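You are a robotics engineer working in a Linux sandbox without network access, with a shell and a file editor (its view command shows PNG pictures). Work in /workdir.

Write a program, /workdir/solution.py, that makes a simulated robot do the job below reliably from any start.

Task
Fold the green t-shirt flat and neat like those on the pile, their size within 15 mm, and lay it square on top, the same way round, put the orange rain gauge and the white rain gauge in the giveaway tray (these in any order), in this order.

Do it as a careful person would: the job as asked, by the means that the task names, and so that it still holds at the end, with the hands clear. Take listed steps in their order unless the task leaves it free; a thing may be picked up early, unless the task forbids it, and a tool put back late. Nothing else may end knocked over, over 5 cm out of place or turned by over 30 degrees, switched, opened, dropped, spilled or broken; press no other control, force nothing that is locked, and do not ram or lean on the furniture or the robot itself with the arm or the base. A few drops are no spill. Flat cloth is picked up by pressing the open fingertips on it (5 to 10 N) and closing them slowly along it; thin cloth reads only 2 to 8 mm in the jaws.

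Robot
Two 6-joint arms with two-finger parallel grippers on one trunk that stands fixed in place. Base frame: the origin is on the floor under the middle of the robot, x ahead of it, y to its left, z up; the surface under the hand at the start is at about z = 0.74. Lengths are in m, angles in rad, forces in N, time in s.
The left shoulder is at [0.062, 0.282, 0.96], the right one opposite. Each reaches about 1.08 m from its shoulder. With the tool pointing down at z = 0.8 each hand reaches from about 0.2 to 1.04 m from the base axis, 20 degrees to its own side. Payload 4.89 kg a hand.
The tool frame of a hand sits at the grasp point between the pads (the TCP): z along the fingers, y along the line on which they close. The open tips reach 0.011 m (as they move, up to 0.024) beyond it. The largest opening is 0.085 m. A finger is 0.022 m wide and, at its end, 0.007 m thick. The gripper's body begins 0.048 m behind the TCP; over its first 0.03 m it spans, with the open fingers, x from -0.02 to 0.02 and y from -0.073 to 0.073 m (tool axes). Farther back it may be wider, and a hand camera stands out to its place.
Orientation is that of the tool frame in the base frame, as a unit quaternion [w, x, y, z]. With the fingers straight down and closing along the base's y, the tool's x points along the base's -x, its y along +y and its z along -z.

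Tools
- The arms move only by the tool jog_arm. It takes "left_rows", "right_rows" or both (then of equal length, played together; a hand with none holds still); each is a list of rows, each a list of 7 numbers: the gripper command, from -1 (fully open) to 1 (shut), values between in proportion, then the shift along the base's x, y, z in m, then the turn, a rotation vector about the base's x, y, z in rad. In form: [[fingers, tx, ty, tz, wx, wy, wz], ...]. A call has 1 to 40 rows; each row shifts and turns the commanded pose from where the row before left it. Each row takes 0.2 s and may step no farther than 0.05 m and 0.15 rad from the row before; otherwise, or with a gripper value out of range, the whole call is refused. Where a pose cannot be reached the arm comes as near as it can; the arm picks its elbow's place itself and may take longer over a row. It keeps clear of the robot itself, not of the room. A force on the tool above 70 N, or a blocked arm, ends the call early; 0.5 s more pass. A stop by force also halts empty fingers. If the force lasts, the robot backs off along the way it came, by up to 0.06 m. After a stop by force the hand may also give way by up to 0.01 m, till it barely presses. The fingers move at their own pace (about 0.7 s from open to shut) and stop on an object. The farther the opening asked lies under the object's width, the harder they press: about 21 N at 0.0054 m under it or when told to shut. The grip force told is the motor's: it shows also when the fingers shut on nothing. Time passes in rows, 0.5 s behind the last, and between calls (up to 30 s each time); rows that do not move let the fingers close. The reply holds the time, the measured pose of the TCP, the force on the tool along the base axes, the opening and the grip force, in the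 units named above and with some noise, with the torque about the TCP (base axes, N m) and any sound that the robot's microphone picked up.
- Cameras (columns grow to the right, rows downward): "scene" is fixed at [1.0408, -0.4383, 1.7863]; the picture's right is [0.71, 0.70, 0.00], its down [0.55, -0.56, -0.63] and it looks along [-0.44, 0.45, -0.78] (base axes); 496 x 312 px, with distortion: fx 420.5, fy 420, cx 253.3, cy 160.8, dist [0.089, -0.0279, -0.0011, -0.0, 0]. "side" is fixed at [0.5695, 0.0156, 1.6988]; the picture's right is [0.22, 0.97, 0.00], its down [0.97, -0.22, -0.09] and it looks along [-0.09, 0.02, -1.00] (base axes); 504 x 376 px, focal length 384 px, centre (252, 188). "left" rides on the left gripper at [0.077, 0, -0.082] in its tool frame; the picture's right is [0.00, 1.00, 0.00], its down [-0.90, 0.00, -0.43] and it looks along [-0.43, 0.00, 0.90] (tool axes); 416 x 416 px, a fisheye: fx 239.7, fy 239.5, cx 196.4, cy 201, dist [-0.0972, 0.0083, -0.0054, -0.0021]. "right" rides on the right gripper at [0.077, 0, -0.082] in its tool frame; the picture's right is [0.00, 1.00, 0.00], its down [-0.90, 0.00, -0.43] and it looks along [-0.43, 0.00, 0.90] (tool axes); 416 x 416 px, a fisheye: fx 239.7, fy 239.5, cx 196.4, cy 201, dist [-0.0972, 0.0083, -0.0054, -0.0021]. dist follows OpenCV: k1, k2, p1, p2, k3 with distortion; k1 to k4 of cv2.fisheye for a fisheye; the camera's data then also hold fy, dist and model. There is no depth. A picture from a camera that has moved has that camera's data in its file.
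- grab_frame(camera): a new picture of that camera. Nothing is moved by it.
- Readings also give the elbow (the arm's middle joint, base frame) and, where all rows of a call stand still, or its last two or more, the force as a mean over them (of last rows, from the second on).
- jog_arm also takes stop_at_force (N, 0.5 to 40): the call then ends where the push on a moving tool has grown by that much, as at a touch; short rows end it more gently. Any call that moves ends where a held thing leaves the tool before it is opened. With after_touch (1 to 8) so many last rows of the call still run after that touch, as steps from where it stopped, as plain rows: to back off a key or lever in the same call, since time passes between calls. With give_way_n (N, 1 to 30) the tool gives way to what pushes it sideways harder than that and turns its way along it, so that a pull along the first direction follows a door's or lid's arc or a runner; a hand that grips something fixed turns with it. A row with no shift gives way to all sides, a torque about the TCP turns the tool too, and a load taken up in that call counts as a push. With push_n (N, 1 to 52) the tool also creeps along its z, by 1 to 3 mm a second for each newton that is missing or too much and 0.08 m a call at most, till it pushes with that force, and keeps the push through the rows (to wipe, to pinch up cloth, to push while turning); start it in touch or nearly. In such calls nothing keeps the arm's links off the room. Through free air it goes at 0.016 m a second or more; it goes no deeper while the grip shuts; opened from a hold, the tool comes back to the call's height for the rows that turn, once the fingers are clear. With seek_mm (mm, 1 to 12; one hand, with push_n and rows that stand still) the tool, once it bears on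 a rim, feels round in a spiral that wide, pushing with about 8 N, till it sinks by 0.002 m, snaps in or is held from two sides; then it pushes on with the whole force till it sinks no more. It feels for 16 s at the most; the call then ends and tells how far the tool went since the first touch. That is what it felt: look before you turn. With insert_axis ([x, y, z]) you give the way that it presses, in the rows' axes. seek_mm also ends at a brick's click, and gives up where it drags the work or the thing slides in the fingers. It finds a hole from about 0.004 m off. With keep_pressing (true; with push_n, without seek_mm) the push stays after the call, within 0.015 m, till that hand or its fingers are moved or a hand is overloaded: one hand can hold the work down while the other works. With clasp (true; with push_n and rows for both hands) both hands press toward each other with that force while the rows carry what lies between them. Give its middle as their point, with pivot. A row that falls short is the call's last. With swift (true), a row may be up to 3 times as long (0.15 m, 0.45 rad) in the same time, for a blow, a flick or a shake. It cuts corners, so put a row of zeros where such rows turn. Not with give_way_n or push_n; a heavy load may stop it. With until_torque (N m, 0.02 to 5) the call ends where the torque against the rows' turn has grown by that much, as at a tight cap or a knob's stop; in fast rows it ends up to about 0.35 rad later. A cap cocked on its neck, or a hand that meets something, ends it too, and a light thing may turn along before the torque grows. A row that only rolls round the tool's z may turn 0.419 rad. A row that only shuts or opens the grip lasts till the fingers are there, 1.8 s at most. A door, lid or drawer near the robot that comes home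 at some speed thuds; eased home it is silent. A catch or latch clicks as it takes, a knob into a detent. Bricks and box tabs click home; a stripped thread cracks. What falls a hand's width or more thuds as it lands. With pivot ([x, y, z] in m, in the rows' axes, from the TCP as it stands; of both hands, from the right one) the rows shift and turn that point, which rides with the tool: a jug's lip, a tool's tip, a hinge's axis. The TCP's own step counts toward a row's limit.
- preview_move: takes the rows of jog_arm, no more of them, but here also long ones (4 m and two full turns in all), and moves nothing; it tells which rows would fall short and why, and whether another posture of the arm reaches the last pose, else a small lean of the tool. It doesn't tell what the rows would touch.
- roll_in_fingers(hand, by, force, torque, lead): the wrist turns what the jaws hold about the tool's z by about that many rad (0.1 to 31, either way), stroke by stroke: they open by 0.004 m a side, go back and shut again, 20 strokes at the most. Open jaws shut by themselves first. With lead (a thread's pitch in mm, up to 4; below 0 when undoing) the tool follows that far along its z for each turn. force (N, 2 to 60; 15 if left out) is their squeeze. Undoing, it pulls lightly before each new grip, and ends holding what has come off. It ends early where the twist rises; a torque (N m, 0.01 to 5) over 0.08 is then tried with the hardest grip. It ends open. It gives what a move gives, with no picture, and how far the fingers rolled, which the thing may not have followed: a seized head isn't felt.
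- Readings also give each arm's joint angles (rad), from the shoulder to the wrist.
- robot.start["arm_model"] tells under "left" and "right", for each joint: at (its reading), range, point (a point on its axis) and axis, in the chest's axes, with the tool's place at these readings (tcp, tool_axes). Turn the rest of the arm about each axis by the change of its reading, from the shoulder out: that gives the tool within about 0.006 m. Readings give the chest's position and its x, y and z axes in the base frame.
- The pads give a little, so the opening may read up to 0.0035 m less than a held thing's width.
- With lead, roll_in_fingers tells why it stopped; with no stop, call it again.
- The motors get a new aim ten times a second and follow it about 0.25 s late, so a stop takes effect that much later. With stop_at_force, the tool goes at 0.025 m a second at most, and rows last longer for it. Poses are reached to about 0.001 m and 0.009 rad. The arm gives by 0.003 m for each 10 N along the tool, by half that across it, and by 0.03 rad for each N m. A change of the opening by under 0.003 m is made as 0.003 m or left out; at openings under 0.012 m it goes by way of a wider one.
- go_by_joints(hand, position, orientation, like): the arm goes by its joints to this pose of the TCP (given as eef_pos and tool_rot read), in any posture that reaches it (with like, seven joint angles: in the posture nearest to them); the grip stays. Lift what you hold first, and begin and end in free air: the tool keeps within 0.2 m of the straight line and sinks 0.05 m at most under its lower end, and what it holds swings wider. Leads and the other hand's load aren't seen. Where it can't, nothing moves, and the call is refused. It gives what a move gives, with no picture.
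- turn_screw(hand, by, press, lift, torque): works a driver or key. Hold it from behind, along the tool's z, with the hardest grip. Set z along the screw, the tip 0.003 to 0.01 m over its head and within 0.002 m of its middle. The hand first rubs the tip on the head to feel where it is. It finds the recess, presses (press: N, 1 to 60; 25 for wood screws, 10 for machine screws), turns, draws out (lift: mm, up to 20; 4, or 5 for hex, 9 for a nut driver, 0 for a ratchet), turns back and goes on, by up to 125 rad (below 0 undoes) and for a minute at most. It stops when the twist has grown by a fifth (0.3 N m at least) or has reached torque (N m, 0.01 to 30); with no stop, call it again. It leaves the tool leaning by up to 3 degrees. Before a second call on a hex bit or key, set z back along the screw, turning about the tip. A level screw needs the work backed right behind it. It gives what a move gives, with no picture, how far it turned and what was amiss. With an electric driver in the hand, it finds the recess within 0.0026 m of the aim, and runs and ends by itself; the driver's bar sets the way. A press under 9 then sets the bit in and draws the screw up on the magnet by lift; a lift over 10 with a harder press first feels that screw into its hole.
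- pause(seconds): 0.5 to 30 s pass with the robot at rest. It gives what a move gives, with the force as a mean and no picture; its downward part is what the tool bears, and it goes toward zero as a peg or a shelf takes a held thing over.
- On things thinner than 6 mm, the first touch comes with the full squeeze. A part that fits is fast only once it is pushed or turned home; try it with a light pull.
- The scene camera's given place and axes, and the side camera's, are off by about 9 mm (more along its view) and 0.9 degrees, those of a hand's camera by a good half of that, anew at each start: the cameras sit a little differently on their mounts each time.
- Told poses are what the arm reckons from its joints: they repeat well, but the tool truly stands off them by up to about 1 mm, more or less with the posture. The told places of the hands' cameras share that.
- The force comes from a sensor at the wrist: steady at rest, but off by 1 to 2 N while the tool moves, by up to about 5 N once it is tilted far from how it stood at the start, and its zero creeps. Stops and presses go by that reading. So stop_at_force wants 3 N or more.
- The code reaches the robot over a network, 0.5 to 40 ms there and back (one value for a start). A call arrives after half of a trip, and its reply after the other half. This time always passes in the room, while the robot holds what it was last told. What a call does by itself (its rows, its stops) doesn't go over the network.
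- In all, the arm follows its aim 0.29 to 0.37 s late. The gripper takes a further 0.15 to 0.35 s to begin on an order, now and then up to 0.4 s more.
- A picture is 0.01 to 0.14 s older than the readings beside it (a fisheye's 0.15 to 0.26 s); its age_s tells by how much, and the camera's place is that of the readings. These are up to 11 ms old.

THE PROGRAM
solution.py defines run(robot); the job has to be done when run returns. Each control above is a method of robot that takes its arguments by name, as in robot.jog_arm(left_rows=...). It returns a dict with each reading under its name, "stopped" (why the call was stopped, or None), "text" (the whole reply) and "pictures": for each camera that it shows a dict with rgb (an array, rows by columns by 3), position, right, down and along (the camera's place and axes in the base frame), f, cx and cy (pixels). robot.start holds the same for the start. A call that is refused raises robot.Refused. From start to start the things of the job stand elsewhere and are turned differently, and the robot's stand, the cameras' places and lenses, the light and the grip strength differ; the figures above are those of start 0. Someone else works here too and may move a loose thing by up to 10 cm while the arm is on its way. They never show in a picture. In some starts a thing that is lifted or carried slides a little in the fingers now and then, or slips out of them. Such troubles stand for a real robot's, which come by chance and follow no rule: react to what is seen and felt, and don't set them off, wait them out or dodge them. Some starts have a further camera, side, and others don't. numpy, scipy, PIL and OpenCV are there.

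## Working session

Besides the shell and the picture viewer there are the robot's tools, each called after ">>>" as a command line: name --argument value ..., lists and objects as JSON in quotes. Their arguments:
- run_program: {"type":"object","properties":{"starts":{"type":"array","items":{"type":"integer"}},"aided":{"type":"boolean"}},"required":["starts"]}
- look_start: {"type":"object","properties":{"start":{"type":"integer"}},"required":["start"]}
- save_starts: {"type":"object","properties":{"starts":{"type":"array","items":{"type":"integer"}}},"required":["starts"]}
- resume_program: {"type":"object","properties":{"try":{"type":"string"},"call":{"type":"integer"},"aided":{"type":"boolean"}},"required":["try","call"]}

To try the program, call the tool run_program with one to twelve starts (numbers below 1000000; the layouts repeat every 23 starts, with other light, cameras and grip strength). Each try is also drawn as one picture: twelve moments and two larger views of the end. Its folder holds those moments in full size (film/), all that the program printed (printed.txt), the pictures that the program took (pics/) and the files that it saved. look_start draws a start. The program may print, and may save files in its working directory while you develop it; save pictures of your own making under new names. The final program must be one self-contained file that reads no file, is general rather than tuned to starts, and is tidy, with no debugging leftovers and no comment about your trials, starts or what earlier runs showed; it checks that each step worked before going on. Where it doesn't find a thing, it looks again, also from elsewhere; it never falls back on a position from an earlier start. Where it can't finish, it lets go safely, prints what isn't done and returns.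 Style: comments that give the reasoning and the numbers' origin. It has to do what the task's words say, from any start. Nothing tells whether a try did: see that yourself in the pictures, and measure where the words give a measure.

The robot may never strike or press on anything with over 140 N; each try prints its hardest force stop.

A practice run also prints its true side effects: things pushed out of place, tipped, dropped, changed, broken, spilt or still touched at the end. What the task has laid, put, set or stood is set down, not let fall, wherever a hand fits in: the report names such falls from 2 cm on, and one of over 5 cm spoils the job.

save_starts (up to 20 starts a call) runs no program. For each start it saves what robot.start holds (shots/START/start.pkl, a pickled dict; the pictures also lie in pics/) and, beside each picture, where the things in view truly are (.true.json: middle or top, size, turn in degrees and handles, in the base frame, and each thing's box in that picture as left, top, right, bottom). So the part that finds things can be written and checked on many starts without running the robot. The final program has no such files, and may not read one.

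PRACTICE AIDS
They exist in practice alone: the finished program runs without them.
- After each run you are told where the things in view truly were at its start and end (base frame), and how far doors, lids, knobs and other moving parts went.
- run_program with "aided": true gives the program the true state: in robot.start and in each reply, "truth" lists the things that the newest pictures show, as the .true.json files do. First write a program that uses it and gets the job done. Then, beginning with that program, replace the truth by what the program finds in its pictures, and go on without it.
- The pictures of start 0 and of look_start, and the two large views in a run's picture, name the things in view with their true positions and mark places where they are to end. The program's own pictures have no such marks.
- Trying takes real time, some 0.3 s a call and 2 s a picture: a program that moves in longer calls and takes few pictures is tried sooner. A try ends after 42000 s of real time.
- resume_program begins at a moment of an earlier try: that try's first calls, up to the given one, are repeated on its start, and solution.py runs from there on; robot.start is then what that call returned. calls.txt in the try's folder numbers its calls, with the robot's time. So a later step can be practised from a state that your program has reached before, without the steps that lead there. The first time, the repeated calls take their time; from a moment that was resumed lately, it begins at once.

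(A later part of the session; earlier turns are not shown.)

```bash
cd /workdir; wc -l src/*.py; cat src/a_kinematics.py src/b_pictures.py
```

```text
  235 src/a_kinematics.py
  263 src/b_pictures.py
  131 src/c_arms.py
  251 src/d_things.py
  103 src/e_pile.py
  385 src/f_shirt.py
   41 src/g_run.py
 1409 total
"""Fold the green t-shirt, lay it on the pile, then stand both rain gauges in the giveaway tray.

Spreading and folding the shirt takes two hands and most of the table that both can reach. So the gauges and
the tray are first set aside, and the pile is slid into the hands' common reach; tray and pile go back to
their places afterwards. Everything is found with the hand cameras. Places on the table are complex numbers
x + iy in the base frame, and ways (directions) are complex numbers of size 1.
"""
import re

import cv2
import numpy as np
from scipy import ndimage
from scipy.optimize import least_squares
from scipy.spatial import cKDTree
from scipy.spatial.transform import Rotation

HANDS = ("left", "right")
SIDE = {"left": 1.0, "right": -1.0}
UP = np.array([0.0, 0.0, 1.0])
TABLE = 0.74


class Setback(Exception):
    """A step did not work out; the caller lets go, looks again and goes on from what it sees."""


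def cx(xy):
    return xy[..., 0] + 1j * xy[..., 1]


def vec(z):
    return np.stack([np.real(z), np.imag(z)], -1)


def xyz(point, z):
    return np.stack(np.broadcast_arrays(np.real(point), np.imag(point), z), -1).astype(float)


def direction(z):
    return z / (abs(z) + 1e-12)


def turned(angle):
    return np.exp(1j * angle)


def wrap(angle):
    return (angle + np.pi) % (2 * np.pi) - np.pi


# ---------------------------------------------------------------------------------------------------------
# Tool poses, reach and clearance

# The arms' geometry and joint ranges, as in robot.start["arm_model"].
BASE = {h: np.array([0.06, 0.42 * SIDE[h], 0.96]) for h in HANDS}
UPPER_ARM, FOREARM, WRIST_OFFSET, WRIST_LINK, TOOL_LENGTH = 0.425, 0.392, 0.134, 0.1, 0.242
JOINT_LOW = np.array([-2.967, -1.658, 0.035, -1.152, -2.967, -3.054])
JOINT_HIGH = np.array([2.967, 1.955, 2.862, 4.765, 2.967, 3.054])
FINGERS_DOWN = Rotation.from_quat([0, 1, 0, 0])
MAX_OPENING = 0.085
TIPS, OPEN_TIPS = 0.023, 0.011  # how far the nearly shut and the open fingers end beyond the TCP
CLEARANCE = 0.028  # between the arms; the robot's own guard halts them at about 0.01


def pose(point, z, yaw=0.0, lean=0j):
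    """A tool pose as six numbers: place, yaw (not wrapped; at 0 the fingers close along y), and the lean,
    which is the way toward which the fingers point times their angle from straight down."""
    return np.array([point.real, point.imag, z, yaw, lean.real, lean.imag], float)


def rotation_of(p):
    return Rotation.from_rotvec([p[5], -p[4], 0]) * Rotation.from_euler("z", p[3]) * FINGERS_DOWN


def shifted(p, by=0j, dz=0.0):
    return p + pose(by, dz)


def advanced(p, distance):
    """The pose moved along its fingers."""
    step = rotation_of(p).apply(distance * UP)
    return shifted(p, cx(step), step[2])


def outward(hand, point):
    """Heading of the arm's plane when its tool is over a point."""
    ray = point - cx(BASE[hand])
    return np.angle(ray) + SIDE[hand] * np.arcsin(WRIST_OFFSET / max(abs(ray), 0.2))


def posture(hand, p):
    """Joint angles and the places of elbow, wrist and wrist end with the elbow up, or None if out of reach."""
    side, axes = SIDE[hand], rotation_of(p).as_matrix()
    end = p[:3] - TOOL_LENGTH * axes[:, 2] - BASE[hand]
    if abs(cx(end)) < WRIST_OFFSET + 0.02:
        return None
    pan = np.angle(cx(end)) + side * np.arcsin(WRIST_OFFSET / abs(cx(end)))
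    out, across = np.array([[np.cos(pan), np.sin(pan), 0], [-np.sin(pan), np.cos(pan), 0]])
    link = (axes[:, 2] @ out) * UP - axes[2, 2] * out
    link /= np.linalg.norm(link) + 1e-12
    wrist = end - WRIST_LINK * link
    r, z = wrist @ out, wrist[2]
    cosine = (r * r + z * z - UPPER_ARM ** 2 - FOREARM ** 2) / (2 * UPPER_ARM * FOREARM)
    if abs(cosine) > 1:
        return None
    bend = np.arccos(cosine)
    lift = np.arctan2(r, z) - np.arctan2(FOREARM * np.sin(bend), UPPER_ARM + FOREARM * cosine)
    pitch = (lift + bend + np.arctan2(link[2], link @ out) + 1.35) % (2 * np.pi) - 1.35
    swing = wrap(np.pi / 2 + side * np.arcsin(np.clip(axes[:, 2] @ across, -1, 1)))
    roll = side * np.arctan2(-axes[:, 1] @ link, -axes[:, 0] @ link)
    elbow = UPPER_ARM * (np.sin(lift) * out + np.cos(lift) * UP)
    return np.array([-side * pan, lift, bend, pitch, swing, roll]), BASE[hand] + np.array([elbow, r * out + z * UP, end])


def reachable(hand, p, bend=0.3):
    """In reach with the elbow still bent, off the joints' stops and without the wrist rolling over."""
    found = posture(hand, p)
    if found is None:
        return False
    joints = found[0]
    return bool(joints[2] > bend and np.all(joints > JOINT_LOW + 0.06) and np.all(joints < JOINT_HIGH - 0.06)
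                and abs(p[3] - outward(hand, cx(p))) < 3.2)


def leaned(hand, point, z, yaw=0.0, lean=0j, beyond=0.0):
    """The pose that the arm reaches with the least further lean (outward, or inward near its base), or None.
    The place is that of the point which lies `beyond` the TCP."""
    way = turned(outward(hand, point)) * np.sign(abs(point - cx(BASE[hand])) - 0.5)
    for more in np.arange(0, 1.3, 0.05):
        p = advanced(pose(point, z, yaw, lean + more * way), -beyond)
        if reachable(hand, p):
            return p
    return None


def limbs(hand, p):
    """Middles and radii of balls that cover the fingers, the hand, its camera, the wrist and the forearm."""
    joints, (elbow, wrist, end) = posture(hand, p)
    knee = wrist - SIDE[hand] * WRIST_OFFSET * xyz(1j * turned(-SIDE[hand] * joints[0]), 0)
    tip, root, left, right, neck, camera = p[:3] + rotation_of(p).apply(
        [[0, 0, 0], [0, 0, -0.04], [0, -0.035, -0.07], [0, 0.035, -0.07], [0, 0, -0.11], [0.077, 0, -0.1]])
    parts = [(tip, root, 3, 0.034), (left, right, 3, 0.03), (neck, end, 7, 0.042), (camera, camera, 1, 0.025),
             (end, knee, 5, 0.05), (knee, wrist, 5, 0.05), (wrist, elbow, 12, 0.05)]
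    return np.vstack([np.c_[np.linspace(a, b, count), np.full(count, radius)] for a, b, count, radius in parts])


def gap(first, second):
    return np.min(np.linalg.norm(first[:, None, :3] - second[:, :3], axis=-1) - first[:, None, 3] - second[:, 3])


def least_gap(path, checks=8):
    """The least distance between the arms on straight moves along a path of pose pairs."""
    least = 1.0
    for a, b in zip(path, path[1:]):
        for k in np.arange(1, checks + 1) / checks:
            between = {h: a[h] + k * (b[h] - a[h]) for h in HANDS}
            if all(posture(h, p) for h, p in between.items()):
                least = min(least, gap(*[limbs(h, between[h]) for h in HANDS]))
    return least


def in_reach(*steps):
    return all(p is not None for step in steps for p in step.values())


def pinch_options(hand, point, closing, surface, turn, shift):
    """Costs and poses for pinching cloth. The tool leans only about the line on which the fingers close,
    so both tips bear on the cloth; where that is not enough, that line swivels."""
    options = []
    for swivel in (0, 0.4, -0.4, 0.8, -0.8, 1.2, -1.2, 1.57):
        for half_turns in (-1, 0, 1):
            yaw = wrap(np.angle(closing) - np.pi / 2 + swivel) + half_turns * np.pi
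            twist = max(abs(yaw - outward(hand, point)), abs(yaw + turn - outward(hand, point + shift)))
            for lean in (0, 0.17, -0.17, 0.34, -0.34, 0.5, -0.5, 0.65, -0.65) if twist < 2.8 else ():
                # A leaning tip, 0.022 wide, meets the cloth with its corner.
                tips = pose(point, surface - 0.0005 + 0.008 * abs(np.sin(lean)), yaw, lean * turned(yaw))
                options.append((abs(swivel) + 0.8 * abs(lean) + 0.1 * twist, advanced(tips, 0.001 - TIPS)))
    return sorted(options, key=lambda option: option[0])


def plan_pinch(targets, surface=TABLE, turn=0.0, shift=0j, standing=None):
    """The cheapest poses for one or two hands that are in reach and clear of each other, or None.
    targets holds (point, closing way) by hand; the wrists keep room for the turn and shift to come;
    standing is the pose of a hand that stays."""
    options = {h: pinch_options(h, *targets[h], surface, turn, shift) if h in targets else [(0, standing)]
               for h in HANDS}
    known = {}

    def balls(hand, k):
        if (hand, k) not in known:
            p = options[hand][k][1]
            fits = reachable(hand, p) and reachable(hand, shifted(p, dz=0.08), 0.15) if hand in targets else posture(hand, p)
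            known[hand, k] = limbs(hand, p) if fits else None
        return known[hand, k]

    costs = np.add.outer(*[[option[0] for option in options[h]] for h in HANDS])
    for i, j in zip(*np.unravel_index(np.argsort(costs, axis=None, kind="stable"), costs.shape)):
        left, right = balls("left", i), balls("right", j)
        if left is not None and right is not None and gap(left, right) > CLEARANCE:
            return {h: options[h][k][1] for h, k in zip(HANDS, (i, j)) if h in targets}
    return None


def turn_between(first, last):
    """The turn from one line between the hands to another, the way round that does not cross the arms."""
    return np.angle(last / 1j) - np.angle(first / 1j)


class Hold:
    """Cloth pinched by both hands: the middle between the fingertips and the line from the right to the left."""

    def __init__(self, poses):
        self.poses = poses
        left, right = (cx(advanced(poses[h], TIPS)) for h in HANDS)
        self.middle, self.line = (left + right) / 2, left - right

    def at(self, middle, line, z, tilt=0.0, lean=0j):
        """Poses with the fingertips at the ends of line, the left ones lower by tilt. The tools turn along with
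        the cloth, and the right wrist leans away from the left one if they come too near."""
        turn = turn_between(self.line, line)
        for apart in (0, 0.1, 0.2, 0.3):
            poses = {h: leaned(h, middle + SIDE[h] * line / 2, z - SIDE[h] * tilt / 2, p[3] + turn,
                               cx(p[4:]) * turned(turn) + lean + (h == "right") * apart * direction(line), TIPS)
                     for h, p in self.poses.items()}
            if not in_reach(poses) or gap(*[limbs(h, poses[h]) for h in HANDS]) > CLEARANCE:
                break
        return poses

    def swung(self, first, last, tilt=0.0):
        """Steps from one (middle, line, height) to another along which the hands keep their distance."""
        (a, line, low), (b, end, high) = first, last
        turn = turn_between(line, end)
        shares = np.linspace(0, 1, 2 + int(abs(turn) / 0.35 + abs(b - a) / 0.3))[1:]
        return [self.at(a + k * (b - a), line * abs(end / line) ** k * turned(k * turn), low + k * (high - low), k * tilt)
                for k in shares]
# ---------------------------------------------------------------------------------------------------------
# Pictures

AXES = ("right", "down", "along")


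def project(cam, points):
    """Pixels of points in a hand camera (cv2.fisheye's model); the lens shows about 1 rad round its axis."""
    x, y, z = ((points - cam["position"]) @ cam[axis] for axis in AXES)
    r, k = np.hypot(x, y) + 1e-12, cam["dist"]
    t = np.arctan2(r, z)
    scale = t * np.polyval([k[3], k[2], k[1], k[0], 1], t * t) / r
    pixels = np.stack([cam["cx"] + cam["f"] * x * scale, cam["cy"] + cam["fy"] * y * scale], -1)
    return np.where(t[..., None] < 1.0, pixels, -9)


def colours(cam, points, z):
    """The picture's colours at a table of points at one height; black where they are out of view."""
    pixels = project(cam, xyz(points, z)).astype(np.float32)
    return cv2.remap(cam["rgb"], pixels[..., 0], pixels[..., 1], cv2.INTER_LINEAR).astype(np.float32)


def remounted(cam, error):
    """The camera shifted and turned by an error that is given along its own axes."""
    axes = np.array([cam[k] for k in AXES]).T
    true_axes = axes @ Rotation.from_rotvec(error[3:]).as_matrix()
    return {**cam, "position": cam["position"] + axes @ error[:3], **dict(zip(AXES, true_axes.T))}


def fit_mount(sightings, guess):
    """A hand camera's mount error, a mark's place and the misfit in pixels, from the mark's pixels in many poses.
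    The weights are 0.3 px of noise and the mount's stated tolerance of 5 mm and half a degree."""
    def misfit(x):
        pixels = [project(remounted(cam, x[:6]), x[6:]) - pixel for cam, pixel in sightings]
        return np.concatenate([np.ravel(pixels) / 0.3, x[:3] / 0.005, x[3:6] / 0.009])
    fit = least_squares(misfit, np.r_[np.zeros(6), guess], loss="soft_l1", f_scale=2, x_scale=0.01)
    return fit.x[:6], fit.x[6:], 0.3 * np.sqrt(np.mean(fit.fun[:-6] ** 2))


class Grid:
    """A level raster between two corners, drawn as the robot sees it: ahead is up, left is left."""

    def __init__(self, low, high, step):
        self.corner, self.step = high, step
        rows, columns = np.indices(np.round(vec(high - low) / step).astype(int))
        self.points = self.place(rows, columns)

    def place(self, rows, columns):
        return self.corner - self.step * (rows + 1j * columns)

    def index(self, points):
        return np.moveaxis(vec(self.corner - points), -1, 0) / self.step


def around(point, radius, step):
    return Grid(point - radius * (1 + 1j), point + radius * (1 + 1j), step)


def inside(points, middle, way, size):
    """Which points lie in a rectangle whose size is its length along way + i * its width."""
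    off = (points - middle) / way
    return (np.abs(off.real) < size.real / 2) & (np.abs(off.imag) < size.imag / 2)


def least_box(points, way):
    """Middle, way (of its four, the nearest to the given one) and size of the least rectangle round points."""
    turn = turned(np.radians(cv2.minAreaRect((vec(points) * 1e3).astype(np.float32))[2]))
    turn *= 1j ** np.round(np.angle(way / turn) / (np.pi / 2))
    points = points / turn
    low, high = complex(points.real.min(), points.imag.min()), complex(points.real.max(), points.imag.max())
    return turn * (low + high) / 2, turn, high - low


def chroma(view):
    """Shares of red, green and blue, which shadows hardly change."""
    view = cv2.GaussianBlur(view, (0, 0), 0.8) + 3
    return np.moveaxis(view / view.sum(-1, keepdims=True), -1, 0)


def blobs(mask, least):
    """The connected parts of a mask that have at least so many cells, largest first."""
    labels, _ = ndimage.label(mask)
    sizes = np.bincount(labels.ravel())[1:]
    return [labels == k + 1 for k in np.argsort(-sizes) if sizes[k] >= least]


def brightness_steps(cam, line, way, distances):
    """How the brightness jumps across a line in the table's plane that is shifted that way by each distance."""
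    light = np.log(colours(cam, line + way * distances[:, None], TABLE).mean(-1) + 20)
    return np.median(ndimage.gaussian_filter1d(light, 1.5, axis=0, order=1), axis=1)


# The gauges are tubes, 0.04 wide at the mouth, on dark feet 0.048 wide.
GAUGES = ("orange", "white")
GAUGE_HEIGHT, FOOT_TOP = 0.095, 0.004
TRAY_SIZE, TRAY_RIM, TRAY_FLOOR = 0.16 + 0.13j, TABLE + 0.04, TABLE + 0.004


def gauge_scores(cam, colour, places, floor):
    """How much each place looks like that gauge standing upright, as the least of three log contrasts. The white
    tube has the table's colour, but both show the front of a dark foot, a lighter tube and a dark mouth."""
    places = places[:, None]
    arc = direction(cx(cam["position"]) - places) * turned(np.linspace(-1.3, 1.3, 9))
    foot = colours(cam, places + 0.0205 * arc, floor + FOOT_TOP).max(-1) + 10
    ground = colours(cam, places + 0.03 * arc, floor).max(-1) + 10
    wall = colours(cam, places + 0.018 * arc[:, 3:6], floor + 0.06) + 10
    mouth = colours(cam, places + 0.011 * turned(np.arange(6) * np.pi / 3), floor + GAUGE_HEIGHT) + 10
    ring = np.sort(np.log(ground / foot), 1)[:, :6].mean(1)
    tube = np.log(wall.max(-1).min(1) / foot.mean(1)) + 0.1
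    hollow = np.log(ground.mean(1) / mouth.min(-1).mean(1)) + 0.2
    red, green_, blue = np.log(wall.mean(1)).T
    orange = red - blue > 0.35
    return np.min([ring, tube, hollow], 0) * (orange if colour == "orange" else ~orange & (np.abs(red - green_) < 0.2))


def find_gauge(cam, colour, places, floor=TABLE):
    """The gauge's place, to a millimetre, from among places a few millimetres apart; None if it does not show.
    A gauge scores 0.6 and more; lettering and the fingers stay under 0.5."""
    for _ in range(2):
        places = places.ravel()
        scores = gauge_scores(cam, colour, places, floor)
        place = places[(scores >= scores.max() - 0.1) & (np.abs(places - places[np.argmax(scores)]) < 0.008)].mean()
        places = around(place, 0.008, 0.001).points
    return place if scores.max() > 0.52 else None


def find_tray(cam, grid, tolerance):
    """Middle and long way of the blue rectangle that is nearest to the tray's rim in size, or None."""
    view = colours(cam, grid.points, TRAY_RIM)
    red, green_, blue = chroma(view / np.median(view[view.sum(-1) > 0], axis=0) * 150)
    best = None
    for mask in blobs((blue > 0.43) & (green_ > red + 0.035), 0.008 / grid.step ** 2):
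        for way in (1, 1j):
            middle, way, size = least_box(grid.points[mask], way)
            if abs(size - TRAY_SIZE) < tolerance:
                best, tolerance = (middle, way), abs(size - TRAY_SIZE)
    return best


def green(view):
    red, green_, blue = np.moveaxis(view, -1, 0)
    return (green_ > 1.5 * blue + 4) & (green_ > 1.05 * red)


def drops(grid, view):
    """Middle and way to the collar of each dark drop that is printed on green cloth; its point shows the way."""
    cloth, blue, found = green(view), chroma(view)[2], []
    if cloth.any():
        ink = ndimage.binary_fill_holes(cloth) & (blue > 0.5 * (np.median(blue[cloth]) + 0.45))
        for mask in blobs(ink, 0.0012 / grid.step ** 2):
            middle = grid.points[mask].mean()
            points = grid.points[mask] - middle
            axis = direction(np.sqrt(np.sum(points ** 2)))
            found.append((middle, axis * np.sign(np.sum((points / axis).real ** 3))))
    return found


def find_drop(cam, near, z):
    grid = around(near, 0.13, 0.001)
    return min(drops(grid, colours(cam, grid.points, z)), key=lambda drop: abs(drop[0] - near), default=None)


def cloth_mask(view):
    """Green cloth with its print; the edge lies halfway between the table's colour and the cloth's."""
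    sure = green(view)
    if sure.sum() < 50:
        return sure
    tint = cv2.GaussianBlur(view[..., 1] - view[..., 2], (0, 0), 0.8)
    rim = ndimage.binary_dilation(sure, iterations=12) & ~ndimage.binary_dilation(sure, iterations=6)
    edge = tint > 0.5 * (np.median(tint[sure]) + np.median(tint[rim]))
    mask = sure | (edge & ndimage.binary_dilation(sure, iterations=4))
    return ndimage.binary_fill_holes(ndimage.binary_opening(mask))


def resampled(points, step):
    """A closed polygon as points at equal steps."""
    points = np.append(points, points[0])
    run = np.r_[0, np.cumsum(np.abs(np.diff(points)))]
    return np.interp(np.arange(0, run[-1] - step / 2, step), run, points)


# The flat shirt, measured from above: real toward the collar, imaginary to its left, 0 between the collar's points.
HALF_OUTLINE = np.array([-0.019, -0.014 + 0.03j, 0.058j, -0.05 + 0.149j, -0.135 + 0.265j, -0.213 + 0.195j,
                         -0.197 + 0.167j, -0.478 + 0.168j])
SLEEVE_TIP, HEM_CORNER = HALF_OUTLINE[[4, 7]]
LETTERING, HALF_CHEST = -0.197, 0.178  # the line of letters runs from armpit to armpit
STEP = 0.002
PATTERN = resampled(np.r_[HALF_OUTLINE, HALF_OUTLINE[:0:-1].conj()], STEP)
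# Stretches of that outline by distance from the neck: collar with one sleeve, and hem with 0.1 of each seam.
SLEEVE_PIECE, HEM_PIECE = (-0.075, 0.37), (0.63, len(PATTERN) * STEP - 0.63)


def mirrored(point, side):
    return point.real + 1j * side * point.imag


class Shape:
    """Cloth as seen from above: its points, its outline and its print."""

    def __init__(self, grid, view, mask):
        self.grid, self.view, self.points = grid, view, grid.points[mask]
        self.middle, self.area = self.points.mean(), len(self.points) * grid.step ** 2
        contour = max(cv2.findContours(mask.astype(np.uint8), cv2.RETR_EXTERNAL, cv2.CHAIN_APPROX_NONE)[0], key=len)
        columns, rows = ndimage.gaussian_filter1d(contour[:, 0].astype(float), 1.5, axis=0, mode="wrap").T
        self.line = resampled(grid.place(rows, columns), STEP)
        self.drop = next((middle for middle, _ in drops(grid, view) if np.abs(self.points - middle).min() < 0.005), None)
        inked = ndimage.binary_dilation(mask, iterations=10) & (view[..., 2] > 1.3 * view[..., 1] + 5)
        self.shows_print = inked.sum() * grid.step ** 2 > 0.0002

    def lettering(self):
        """The middle of the line of small letters under the drop and the way from it to the collar, or None.
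        The letters are not resolved, but their line is bluer than the cloth 8 mm above and below it."""
        if self.drop is None:
            return None
        ways, below = turned(np.arange(-np.pi, np.pi, 0.008)), np.arange(0.035, 0.078, 0.001)
        places = self.drop + ways[:, None, None] * (1j * np.linspace(-0.07, 0.07, 48) - below[:, None])
        red, _, blue = chroma(self.view)
        ink = ndimage.map_coordinates(blue - red, self.grid.index(places), order=1)
        ridge = np.clip(ink[:, 8:-8] - np.maximum(ink[:, :-16], ink[:, 16:]), -0.03, 0.15)
        # Each third of the line has to show, so that a fold over part of it is noticed.
        thirds = ridge.reshape(len(ways), -1, 3, 16).mean(-1)
        i, j = np.unravel_index(np.argmax(thirds.sum(-1)), thirds.shape[:2])
        return (self.drop - ways[i] * below[j + 8], ways[i]) if thirds[i, j].min() > 0.02 else None

    def notch(self, near):
        """The sharpest inward corner of the outline within 3 cm of a point, or None if it bends under 30 degrees."""
        bend = np.angle((self.line - np.roll(self.line, 7)) / (np.roll(self.line, -7) - self.line))
        bend[np.abs(self.line - near) > 0.03] = 0
        return self.line[np.argmax(bend)] if bend.max() > 0.5 else None

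    def match(self, piece, side=1):
        """Misfit, origin and way of the pattern with that piece laid on the stretch of the outline that fits best."""
        first, last = sorted(int(round(side * end / STEP)) for end in piece)
        part = PATTERN[np.arange(first, last) % len(PATTERN)]
        windows = self.line[(np.arange(len(self.line))[:, None] + np.arange(len(part))) % len(self.line)]
        middles, shape = windows.mean(1), part - part.mean()
        ways = direction((windows - middles[:, None]) @ shape.conj())
        misfits = np.sqrt(np.mean(np.abs(windows - middles[:, None] - ways[:, None] * shape) ** 2, 1))
        k = np.argmin(misfits)
        return misfits[k], middles[k] - ways[k] * part.mean(), ways[k]

    def tip(self, way, near=None):
        """The farthest point that way (within 3 cm of near, if given), and the way from it into the cloth."""
        line = self.line if near is None else self.line[np.argsort(np.abs(self.line - near))[:30]]
        tip = line[np.argmax((line / way).real)]
        return tip, direction(self.points[np.abs(self.points - tip) < 0.04].mean() - tip)

    def sleeve_tip(self, sides=(1, -1)):
        """The misfit of the flattest sleeve, its tip and the way from there into the cloth."""
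        misfit, origin, way, side = min((self.match(SLEEVE_PIECE, side) + (side,) for side in sides), key=lambda m: m[0])
        return (misfit, *self.tip(way * mirrored(0.1 + 1j, side), origin + way * mirrored(SLEEVE_TIP, side)))

    def reach(self, point, way):
        """How far that way from a point the cloth ends."""
        line = (self.line - point) / way
        return line.real[np.abs(line.imag) < 1.5 * STEP].max(initial=0)

    def edge(self, origin, out, half):
        """The line fitted to the edge that lies outward from origin: its middle, its normal and its largest bow."""
        across = np.linspace(-half, half, 21)
        depth = np.array([self.reach(origin + 1j * out * a, out) for a in across])
        slope, offset = np.polyfit(across, depth, 1)
        return origin + out * offset, out * turned(-np.arctan(slope)), np.abs(depth - offset - slope * across).max()
```

```bash
cd /workdir; cat src/c_arms.py src/d_things.py
```

```text
# ---------------------------------------------------------------------------------------------------------
# Moving the arms

ROW_TIME = 0.2
STILL = {"time": 0.4}  # the arm follows 0.37 s late, and a picture is up to 0.26 s old
PLY = 0.0015  # jaws that read less than this are empty


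class Arms:
    def __init__(self, robot):
        self.robot, self.state = robot, robot.start
        self.opening = {h: robot.start[h + "_grip_width"] for h in HANDS}
        self.mount = {h: np.zeros(6) for h in HANDS}
        self.holding, self.left_over = set(), ()

    def pose(self, hand):
        w, x, y, z = self.state[hand + "_tool_rot"]
        rotation = Rotation.from_quat([x, y, z, w])
        fingers = rotation.apply(UP)
        lean = np.arccos(np.clip(-fingers[2], -1, 1)) * direction(cx(fingers))
        yaw = -(rotation_of(pose(0j, 0, 0, lean)).inv() * rotation).as_rotvec()[2]
        joints, place = self.state[hand + "_joint angles"], np.array(self.state[hand + "_eef_pos"])
        near = SIDE[hand] * (joints[6] - joints[0])
        return pose(cx(place), place[2], near + wrap(yaw - near), lean)

    def width(self, hand):
        return self.state[hand + "_grip_width"]

    def play(self, *steps, speed=0.24, **options):
        """Steps are dicts: a pose under a hand's name, an opening under "left_grip" or "right_grip",
        and a "speed" or a least "time". Returns why the arms stopped early, or None."""
        if not in_reach(*steps):
            raise Setback("a pose is out of reach")
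        hands = [h for h in HANDS if any(h in step or h + "_grip" in step for step in steps)]
        now, opening = {h: self.pose(h) for h in hands}, self.opening
        rows, asked = {h: [] for h in hands}, []
        stretch = 3 if options.get("swift") else 1
        for number, step in enumerate(steps):
            goal = {h: step.get(h, now[h]) for h in hands}
            opening = {h: step.get(h + "_grip", opening[h]) for h in HANDS}
            pace = min(step.get("speed", speed) * ROW_TIME, 0.049 * stretch)
            count = int(np.ceil(max([1, step.get("time", 0) / ROW_TIME - 1e-6]
                                    + [np.linalg.norm((goal[h] - now[h])[:3]) / pace for h in hands]
                                    + [np.linalg.norm((goal[h] - now[h])[3:]) / (0.13 * stretch) for h in hands])))
            for h in hands:
                between = np.linspace(now[h], goal[h], count + 1)
                rows[h] += [[np.clip(1 - 2 * opening[h] / MAX_OPENING, -1, 1), *(b - a)[:3],
                             *(rotation_of(b) * rotation_of(a).inv()).as_rotvec()] for a, b in zip(between, between[1:])]
            asked += [(number, opening)] * count
            now = goal
        for first in range(0, len(asked), 40):
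            self.state = self.robot.jog_arm(**{h + "_rows": np.array(rows[h][first:first + 40]).tolist() for h in hands},
                                            **options)
            row = re.search(r"row (\d+)", self.state["stopped"] or "")
            number, self.opening = asked[min(first + (int(row.group(1)) if row else 40), len(asked)) - 1]
            if self.state["stopped"]:
                self.left_over = steps[number:]
                return self.state["stopped"]
        # An arm that would meet the other one, or cannot reach, halts without a word.
        if any(np.linalg.norm((self.pose(h) - now[h])[:3]) > 0.025 for h in hands):
            return "an arm fell short"
        return None

    def move(self, *steps, **options):
        """Play steps to their end. Something that only shifts in the jaws can be reported as lost, so the
        opening decides whether it is."""
        for _ in range(4):
            stopped = self.play(*steps, **options)
            if any(self.width(h) < PLY for h in self.holding):
                raise Setback("the load slipped out of the fingers")
            if not stopped:
                return
            if "left the tool" not in stopped:
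                break
            steps = self.left_over
        raise Setback(stopped)

    def touches(self, *steps):
        """Play steps slowly; whether they ended at a touch."""
        return self.play(*steps, stop_at_force=3) is not None

    def travel(self, goals, *then, **grips):
        """Hands go to their goals, together or one after the other, whichever keeps them farthest apart."""
        if not in_reach(goals):
            raise Setback("a pose is out of reach")
        now = {h: self.pose(h) for h in HANDS}
        plans = [[goals]] + [[{h: goals[h]}, goals] for h in goals if len(goals) == 2]
        steps = max(plans, key=lambda plan: min(least_gap([now] + [{**now, **step} for step in plan]), 0.05))
        self.move(*[{**step, **grips, "speed": 0.55} for step in steps], *then, swift=True)

    def raised(self, hand, dz):
        p = self.pose(hand)
        return leaned(hand, cx(p), p[2] + dz, p[3], cx(p[4:]))

    def picture(self, hand):
        cam = dict(self.robot.grab_frame(camera=hand)["pictures"][hand])
        cam.update({key: np.array(cam[key], float) for key in ("position", *AXES)})
        return remounted(cam, self.mount[hand])

    def view(self, hand, point, z, **others):
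        """The picture of a hand that hovers over a point with its fingers open."""
        self.travel({hand: leaned(hand, point, z), **others}, STILL, **{hand + "_grip": MAX_OPENING})
        return self.picture(hand)

    def calibrate(self, hand, point, z, find):
        """Learn a camera's mount error by looking at one mark from all round. find(cam, point) gives the mark's
        place at height z, or None. Returns the place, or None if the mark did not hold still or was hidden."""
        out, cams = outward(hand, point), []
        # Yaw and lean relative to the arm, the camera's distance, and where in the picture the mark is to lie.
        for yaw, lean, distance, right, down in (
                (1.7, 0.7, 0.45, 0, 0), (1.7, 0.3, 0.25, 0, -0.4), (0, 0.35, 0.4, 0.6, -0.2), (0, 0.3 + 0.5j, 0.3, 0, -0.2),
                (0, 0.7, 0.35, 0, -0.75), (0, 0.3 - 0.5j, 0.3, 0, -0.2), (0, 0.35, 0.4, -0.6, -0.2),
                (-1.7, 0.3, 0.25, 0, -0.4), (-1.7, 0.7, 0.45, 0, 0)):
            p = pose(point, z, out + yaw, lean * turned(out))
            ray = np.array([-0.43 - 0.9 * down, right, 0.9 - 0.43 * down])
            p[:3] -= rotation_of(p).apply(np.array([0.077, 0, -0.082]) + distance * ray / np.linalg.norm(ray))
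            p[2] = max(p[2], TABLE + 0.17)
            if reachable(hand, p):
                self.travel({hand: p}, STILL)
                cams.append(self.picture(hand))
        error, mark = np.zeros(6), xyz(point, z)
        for _ in range(2):
            seen = [(cam, find(remounted(cam, error), cx(mark))) for cam in cams]
            sightings = [(cam, project(remounted(cam, error), xyz(found, mark[2]))) for cam, found in seen if found]
            if len(sightings) < 5:
                return None
            error, mark, misfit = fit_mount(sightings, mark)
        if misfit > 1.5:
            return None
        self.mount[hand] = self.mount[hand] + error
        return cx(mark)
# ---------------------------------------------------------------------------------------------------------
# The table

class Table:
    """The table's near edge and left end, and the part of it on which the shirt is worked."""

    def __init__(self, arms):
        self.arms = arms
        cams = self.overview(0.48, 1.25)
        # The table is brighter than the floor. The robot's own beam makes such an edge too, but nearer.
        xs = np.arange(0.14, 0.8, 0.003)
        jumps = sum(brightness_steps(cam, 1j * np.linspace(-0.5, 0.3, 81), 1, xs) for cam in cams)
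        self.near = xs[(jumps == ndimage.maximum_filter1d(jumps, 9)) & (jumps > 0.5 * jumps.max())].max()
        self.cams = self.overview(self.near + 0.33, 1.2)
        ys, line = np.arange(0.3, 1.0, 0.003), self.near + np.linspace(0.03, 0.5, 48)
        jumps_left = sum(np.abs(brightness_steps(cam, line, 1j, ys)) for cam in (cams[0], self.cams[0]))
        self.left = ys[np.argmax(jumps_left)]
        if min(jumps.max(), jumps_left.max()) < 0.03:
            raise Setback("the table's edges are not to be seen")
        self.far = self.near + 0.55  # boxes stand behind this
        self.corner = complex(self.near, self.left)

    def overview(self, x, z):
        self.arms.travel({h: leaned(h, complex(x, y), z) for h, y in zip(HANDS, (0.25, -0.45))}, STILL)
        return [self.arms.picture(h) for h in HANDS]

    def grid(self, right, left, step):
        return Grid(complex(self.near - 0.05, right), complex(self.far, left), step)

    def lookouts(self, hand, last):
        """Places to look from: where the thing was last seen, then others across that hand's side of the table."""
        ys = self.left - np.array([0.35, 0.6, 0.1]) if hand == "left" else (-0.55, -0.3, -0.8, -0.05)
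        return [last] * (last is not None) + [complex(self.near + dx, y) for y in ys for dx in (0.2, 0.38)]

    def rest(self, hand):
        """Where a hand waits, out of the other one's way and view."""
        y = max(self.left - 0.15, 0.42) if hand == "left" else -0.45
        return pose(complex(np.clip(self.near + 0.2, 0.5, 0.75), y), 1.04)


# ---------------------------------------------------------------------------------------------------------
# The gauges and the tray: the left hand's work

GAUGE_GRIP = TABLE + 0.08
SLOT = 0.037  # two feet stand this far from the tray's middle, clear of its walls and of each other


class Giveaways:
    def __init__(self, arms, table, cloth):
        self.arms, self.table, self.cloth = arms, table, cloth
        self.area = table.grid(table.left - 0.8, table.left + 0.03, 0.004)
        self.places = {colour: find_gauge(table.cams[0], colour, self.area.points) for colour in GAUGES}
        self.tray, self.home = find_tray(table.cams[0], self.area, 0.05), None

    def locate_gauge(self, colour):
        for lookout in self.table.lookouts("left", self.places[colour]):
            # From a little in front of the gauge its foot shows under the mouth.
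            place = find_gauge(self.arms.view("left", lookout - 0.05, 1.0), colour, self.area.points)
            if place:
                self.places[colour] = place
                return place
        raise Setback(f"the {colour} gauge is not to be seen standing")

    def locate_tray(self):
        for lookout in self.table.lookouts("left", self.tray and self.tray[0]):
            for _ in range(2):
                # Only from right above is the tray's outline that of its rim.
                tray = find_tray(self.arms.view("left", lookout + 0.06, 1.02), around(lookout, 0.3, 0.002), 0.05)
                if tray is None:
                    break
                if abs(tray[0] - lookout) < 0.04:
                    self.tray = tray
                    return tray
                lookout = tray[0]
        raise Setback("the tray is not to be seen")

    def calibrate(self):
        for colour in GAUGES * 2:
            def find(cam, near):
                return find_gauge(cam, colour, around(near, 0.03, 0.003).points)
            if self.arms.calibrate("left", self.locate_gauge(colour), TABLE + FOOT_TOP, find):
                return
        raise Setback("the left camera could not be aligned")

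    def obstacles(self, moved):
        """Points on everything but the thing that is moved; a gauge counts wide enough to keep the fingers off it."""
        points = [self.cloth] + [place + 0.035 * turned(np.arange(0, 6.2, 0.4))
                                 for colour, place in self.places.items() if colour != moved and place]
        if moved != "tray":
            points.append(self.area.points[inside(self.area.points, *self.tray, TRAY_SIZE)])
        return cKDTree(vec(np.concatenate(points)))

    def route(self, start, goals, obstacles, clearance):
        """The best way along the table to one of the goals, with one bend: (bend, goal)."""
        bends = self.area.points[::8, ::8].ravel()
        bends = bends[(bends.real > self.table.near + 0.05) & (bends.real < self.table.far - clearance)
                      & (bends.imag < self.table.left - 0.05) & (np.abs(bends - cx(BASE["left"])) < 0.92)]
        shares, best = np.linspace(0, 1, 25)[:, None], []
        for goal in goals:
            via = np.append(bends, (start + goal) / 2)
            points = np.vstack([start + shares * (via - start), via + shares * (goal - via)])
            crowding = np.maximum(clearance - obstacles.query(vec(points))[0], 0)
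            costs = np.abs(via - start) + np.abs(goal - via) + 100 * crowding.max(0) + 10 * crowding.sum(0)
            best.append((costs.min(), via[np.argmin(costs)], goal))
        return min(best, key=lambda route: route[0])[1:]

    def hand_room(self, p, moved):
        """The room between the hand in that pose and the gauges that stay."""
        tubes = [[*xyz(place, GAUGE_GRIP), 0.022] for colour, place in self.places.items() if colour != moved and place]
        return gap(limbs("left", p), np.array(tubes)) if tubes else 1.0

    def gauge_grip(self, colour, path, long_way):
        """Yaws at each point of a path, and the lean, with which the hand can carry a gauge along it. The lean is
        about the closing line and stays the same, so the pads lie along the tube and the gauge stays upright.
        In the tray the fingers close across it, since the other gauge is beside them along it."""
        options = []
        for first in np.arange(-1.6, 1.7, 0.4):
            for last in [first, 0] if long_way is None else [np.angle(long_way), np.angle(-long_way)]:
                yaws = np.linspace(first, last, len(path))
                for lean in (0, 0.15, 0.3, 0.45):
                    poses = [pose(point, GAUGE_GRIP, yaw, lean * turned(yaw)) for point, yaw in zip(path, yaws)]
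                    if all(reachable("left", shifted(p, dz=dz)) for p in poses for dz in (0, 0.07)):
                        across = min(abs(place - path[0] - side * 0.04j * turned(first)) for side in (1, -1)
                                     for other, place in {**self.places, None: 9}.items() if other != colour and place)
                        options.append((abs(first) + abs(last) + 5 * lean + 100 * max(0.065 - across, 0), poses))
                        break
        if not options:
            raise Setback(f"the {colour} gauge is out of reach")
        return min(options, key=lambda option: option[0])[1]

    def carry_gauge(self, colour, goals, slot=None):
        """Carry a gauge just above the table, where a slip does no harm, to one of the goals; from there it is
        lifted over the tray's wall if it has a slot to go to. Returns where it was set down."""
        arms, place = self.arms, self.locate_gauge(colour)
        for _ in range(4):
            path = [place, *self.route(place, goals, self.obstacles(colour), 0.036)] + [slot] * (slot is not None)
            poses = self.gauge_grip(colour, path, slot and self.tray[1])
            over = shifted(poses[0], dz=0.07)
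            arms.travel({"left": leaned("left", place, 0.96, over[3], cx(over[4:]))}, {"left": over}, STILL, left_grip=0.075)
            # A last look from close by, in case the gauge was moved meanwhile.
            seen = find_gauge(arms.picture("left"), colour, around(place, 0.15, 0.004).points) or self.locate_gauge(colour)
            place, moved = seen, abs(seen - place) > 0.005
            self.places[colour] = place
            if not moved:
                break
        if moved or arms.touches({"left": shifted(poses[0], place - path[0])}):
            raise Setback(f"the fingers did not get round the {colour} gauge")
        arms.move({"left_grip": 0})
        if not 0.03 < arms.width("left") < 0.05:
            raise Setback(f"the fingers missed the {colour} gauge")
        arms.holding.add("left")
        steps = [shifted(p, dz=0.008) for p in poses[:3]]
        if slot:
            steps += [shifted(p, dz=TRAY_RIM - TABLE + 0.008) for p in poses[2:]] + [shifted(poses[3], dz=0.02)]
        self.places[colour] = None
        arms.move(*[{"left": p} for p in steps], speed=0.2)
        arms.touches({"left": shifted(poses[-1], dz=-0.002)})
        self.let_go()
        self.places[colour] = path[-1]
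        return path[-1]

    def let_go(self):
        """Set down what is still held, open, and go up."""
        arms = self.arms
        if "left" in arms.holding and arms.width("left") > 0.03 and arms.pose("left")[2] > GAUGE_GRIP + 0.005:
            arms.touches({"left": shifted(arms.pose("left"), dz=GAUGE_GRIP - 0.002 - arms.pose("left")[2])})
        arms.holding.clear()
        arms.play({"left_grip": min(arms.width("left") + 0.033, MAX_OPENING)})
        arms.play({"left": arms.raised("left", max(0.95 - arms.pose("left")[2], 0))})

    def until(self, done, step, failure):
        """Repeat a step until a look shows that it is done."""
        for _ in range(5):
            try:
                step()
                if done():
                    return
            except Setback as setback:
                print("Once more:", setback)
                self.let_go()
        raise Setback(failure)

    def slide_tray(self, goal, goal_way):
        """Pinch a wall and slide the tray."""
        arms, (middle, way) = self.arms, self.locate_tray()
        turn = np.angle((goal_way / way) ** 2) / 2
        path = [middle, *self.route(middle, [goal], self.obstacles("tray"), 0.1)]
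        options = []
        for wall in (TRAY_SIZE.real / 2 - 0.002) * np.array([1, -1, 0.81j, -0.81j]):
            for yaw in (np.angle(1j * wall * way), np.angle(-1j * wall * way)):
                poses = [pose(point + wall * way * turned(k * turn), TRAY_RIM - 0.002, yaw + k * turn)
                         for point, k in zip(path, (0, 1, 1))]
                if all(reachable("left", shifted(p, dz=dz)) for p in poses for dz in (0, 0.08)):
                    # Pulled by its leading wall, the tray follows without twisting in the fingers.
                    room = min(self.hand_room(p, "tray") for p in poses)
                    options.append((0.2 * abs(yaw) - direction(wall * way / (goal - middle)).real
                                    + 100 * max(0.025 - room, 0), poses))
        if not options:
            raise Setback("the tray is out of reach")
        poses = min(options, key=lambda option: option[0])[1]
        arms.travel({"left": leaned("left", cx(poses[0]), 0.95, poses[0][3])}, {"left": shifted(poses[0], dz=0.04)},
                    left_grip=0.035)
        if arms.touches({"left": poses[0]}):
            raise Setback("the fingers did not get round the tray's wall")
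        arms.holding.add("left")
        arms.move({"left_grip": 0}, *[{"left": shifted(p, dz=0.001)} for p in poses[1:]], {"left": poses[2]}, speed=0.2)
        self.let_go()

    def tray_at(self, goal, goal_way):
        middle, way = self.tray = goal, goal_way
        middle, way = self.locate_tray()
        return abs(middle - goal) < 0.015 and abs(np.angle((way / goal_way) ** 2)) < 0.3

    def set_aside(self):
        """Gauges and tray go to the table's left end, the tray in the near corner."""
        self.calibrate()
        self.locate_tray()
        spots = self.table.corner - 0.045j + np.array([0.23, 0.305, 0.38])
        for colour in sorted(GAUGES, key=lambda colour: -self.locate_gauge(colour).imag):
            def free():
                return [s for s in spots if self.obstacles(colour).query(vec(s))[0] > 0.03][:1]
            self.until(lambda: np.abs(self.locate_gauge(colour) - spots).min() < 0.02,
                       lambda: self.carry_gauge(colour, free()), f"the {colour} gauge could not be set aside")
        self.home = self.locate_tray()
        goal = self.table.corner + 0.085 - 0.065j, 1j ** round(np.angle(self.home[1]) / (np.pi / 2))
        self.until(lambda: self.tray_at(*goal), lambda: self.slide_tray(*goal), "the tray could not be set aside")
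        self.cloth = np.array([9j])

    def restore_tray(self):
        if self.home:
            for colour in GAUGES:
                self.locate_gauge(colour)
            self.until(lambda: self.tray_at(*self.home), lambda: self.slide_tray(*self.home),
                       "the tray is not back in its place")

    def in_tray(self, colour):
        return inside(self.locate_gauge(colour), *self.tray, TRAY_SIZE - 0.03 - 0.03j)

    def put_in_tray(self, colour):
        middle, way = self.locate_tray()
        other = self.places[GAUGES[colour == GAUGES[0]]]
        # The first gauge takes the far slot, so that the second need not pass it.
        end = max((way, -way), key=lambda end: abs(middle + SLOT * end - other))
        slot = middle + SLOT * end
        gates = [slot + 0.103j * way, slot - 0.103j * way, middle + 0.118 * end]
        self.carry_gauge(colour, [gate for gate in gates if gate.real > self.table.near + 0.03], slot)

    def fill_tray(self):
        for colour in GAUGES:
            self.until(lambda: self.in_tray(colour), lambda: self.in_tray(colour) or self.put_in_tray(colour),
                       f"the {colour} gauge is not in the tray")
```

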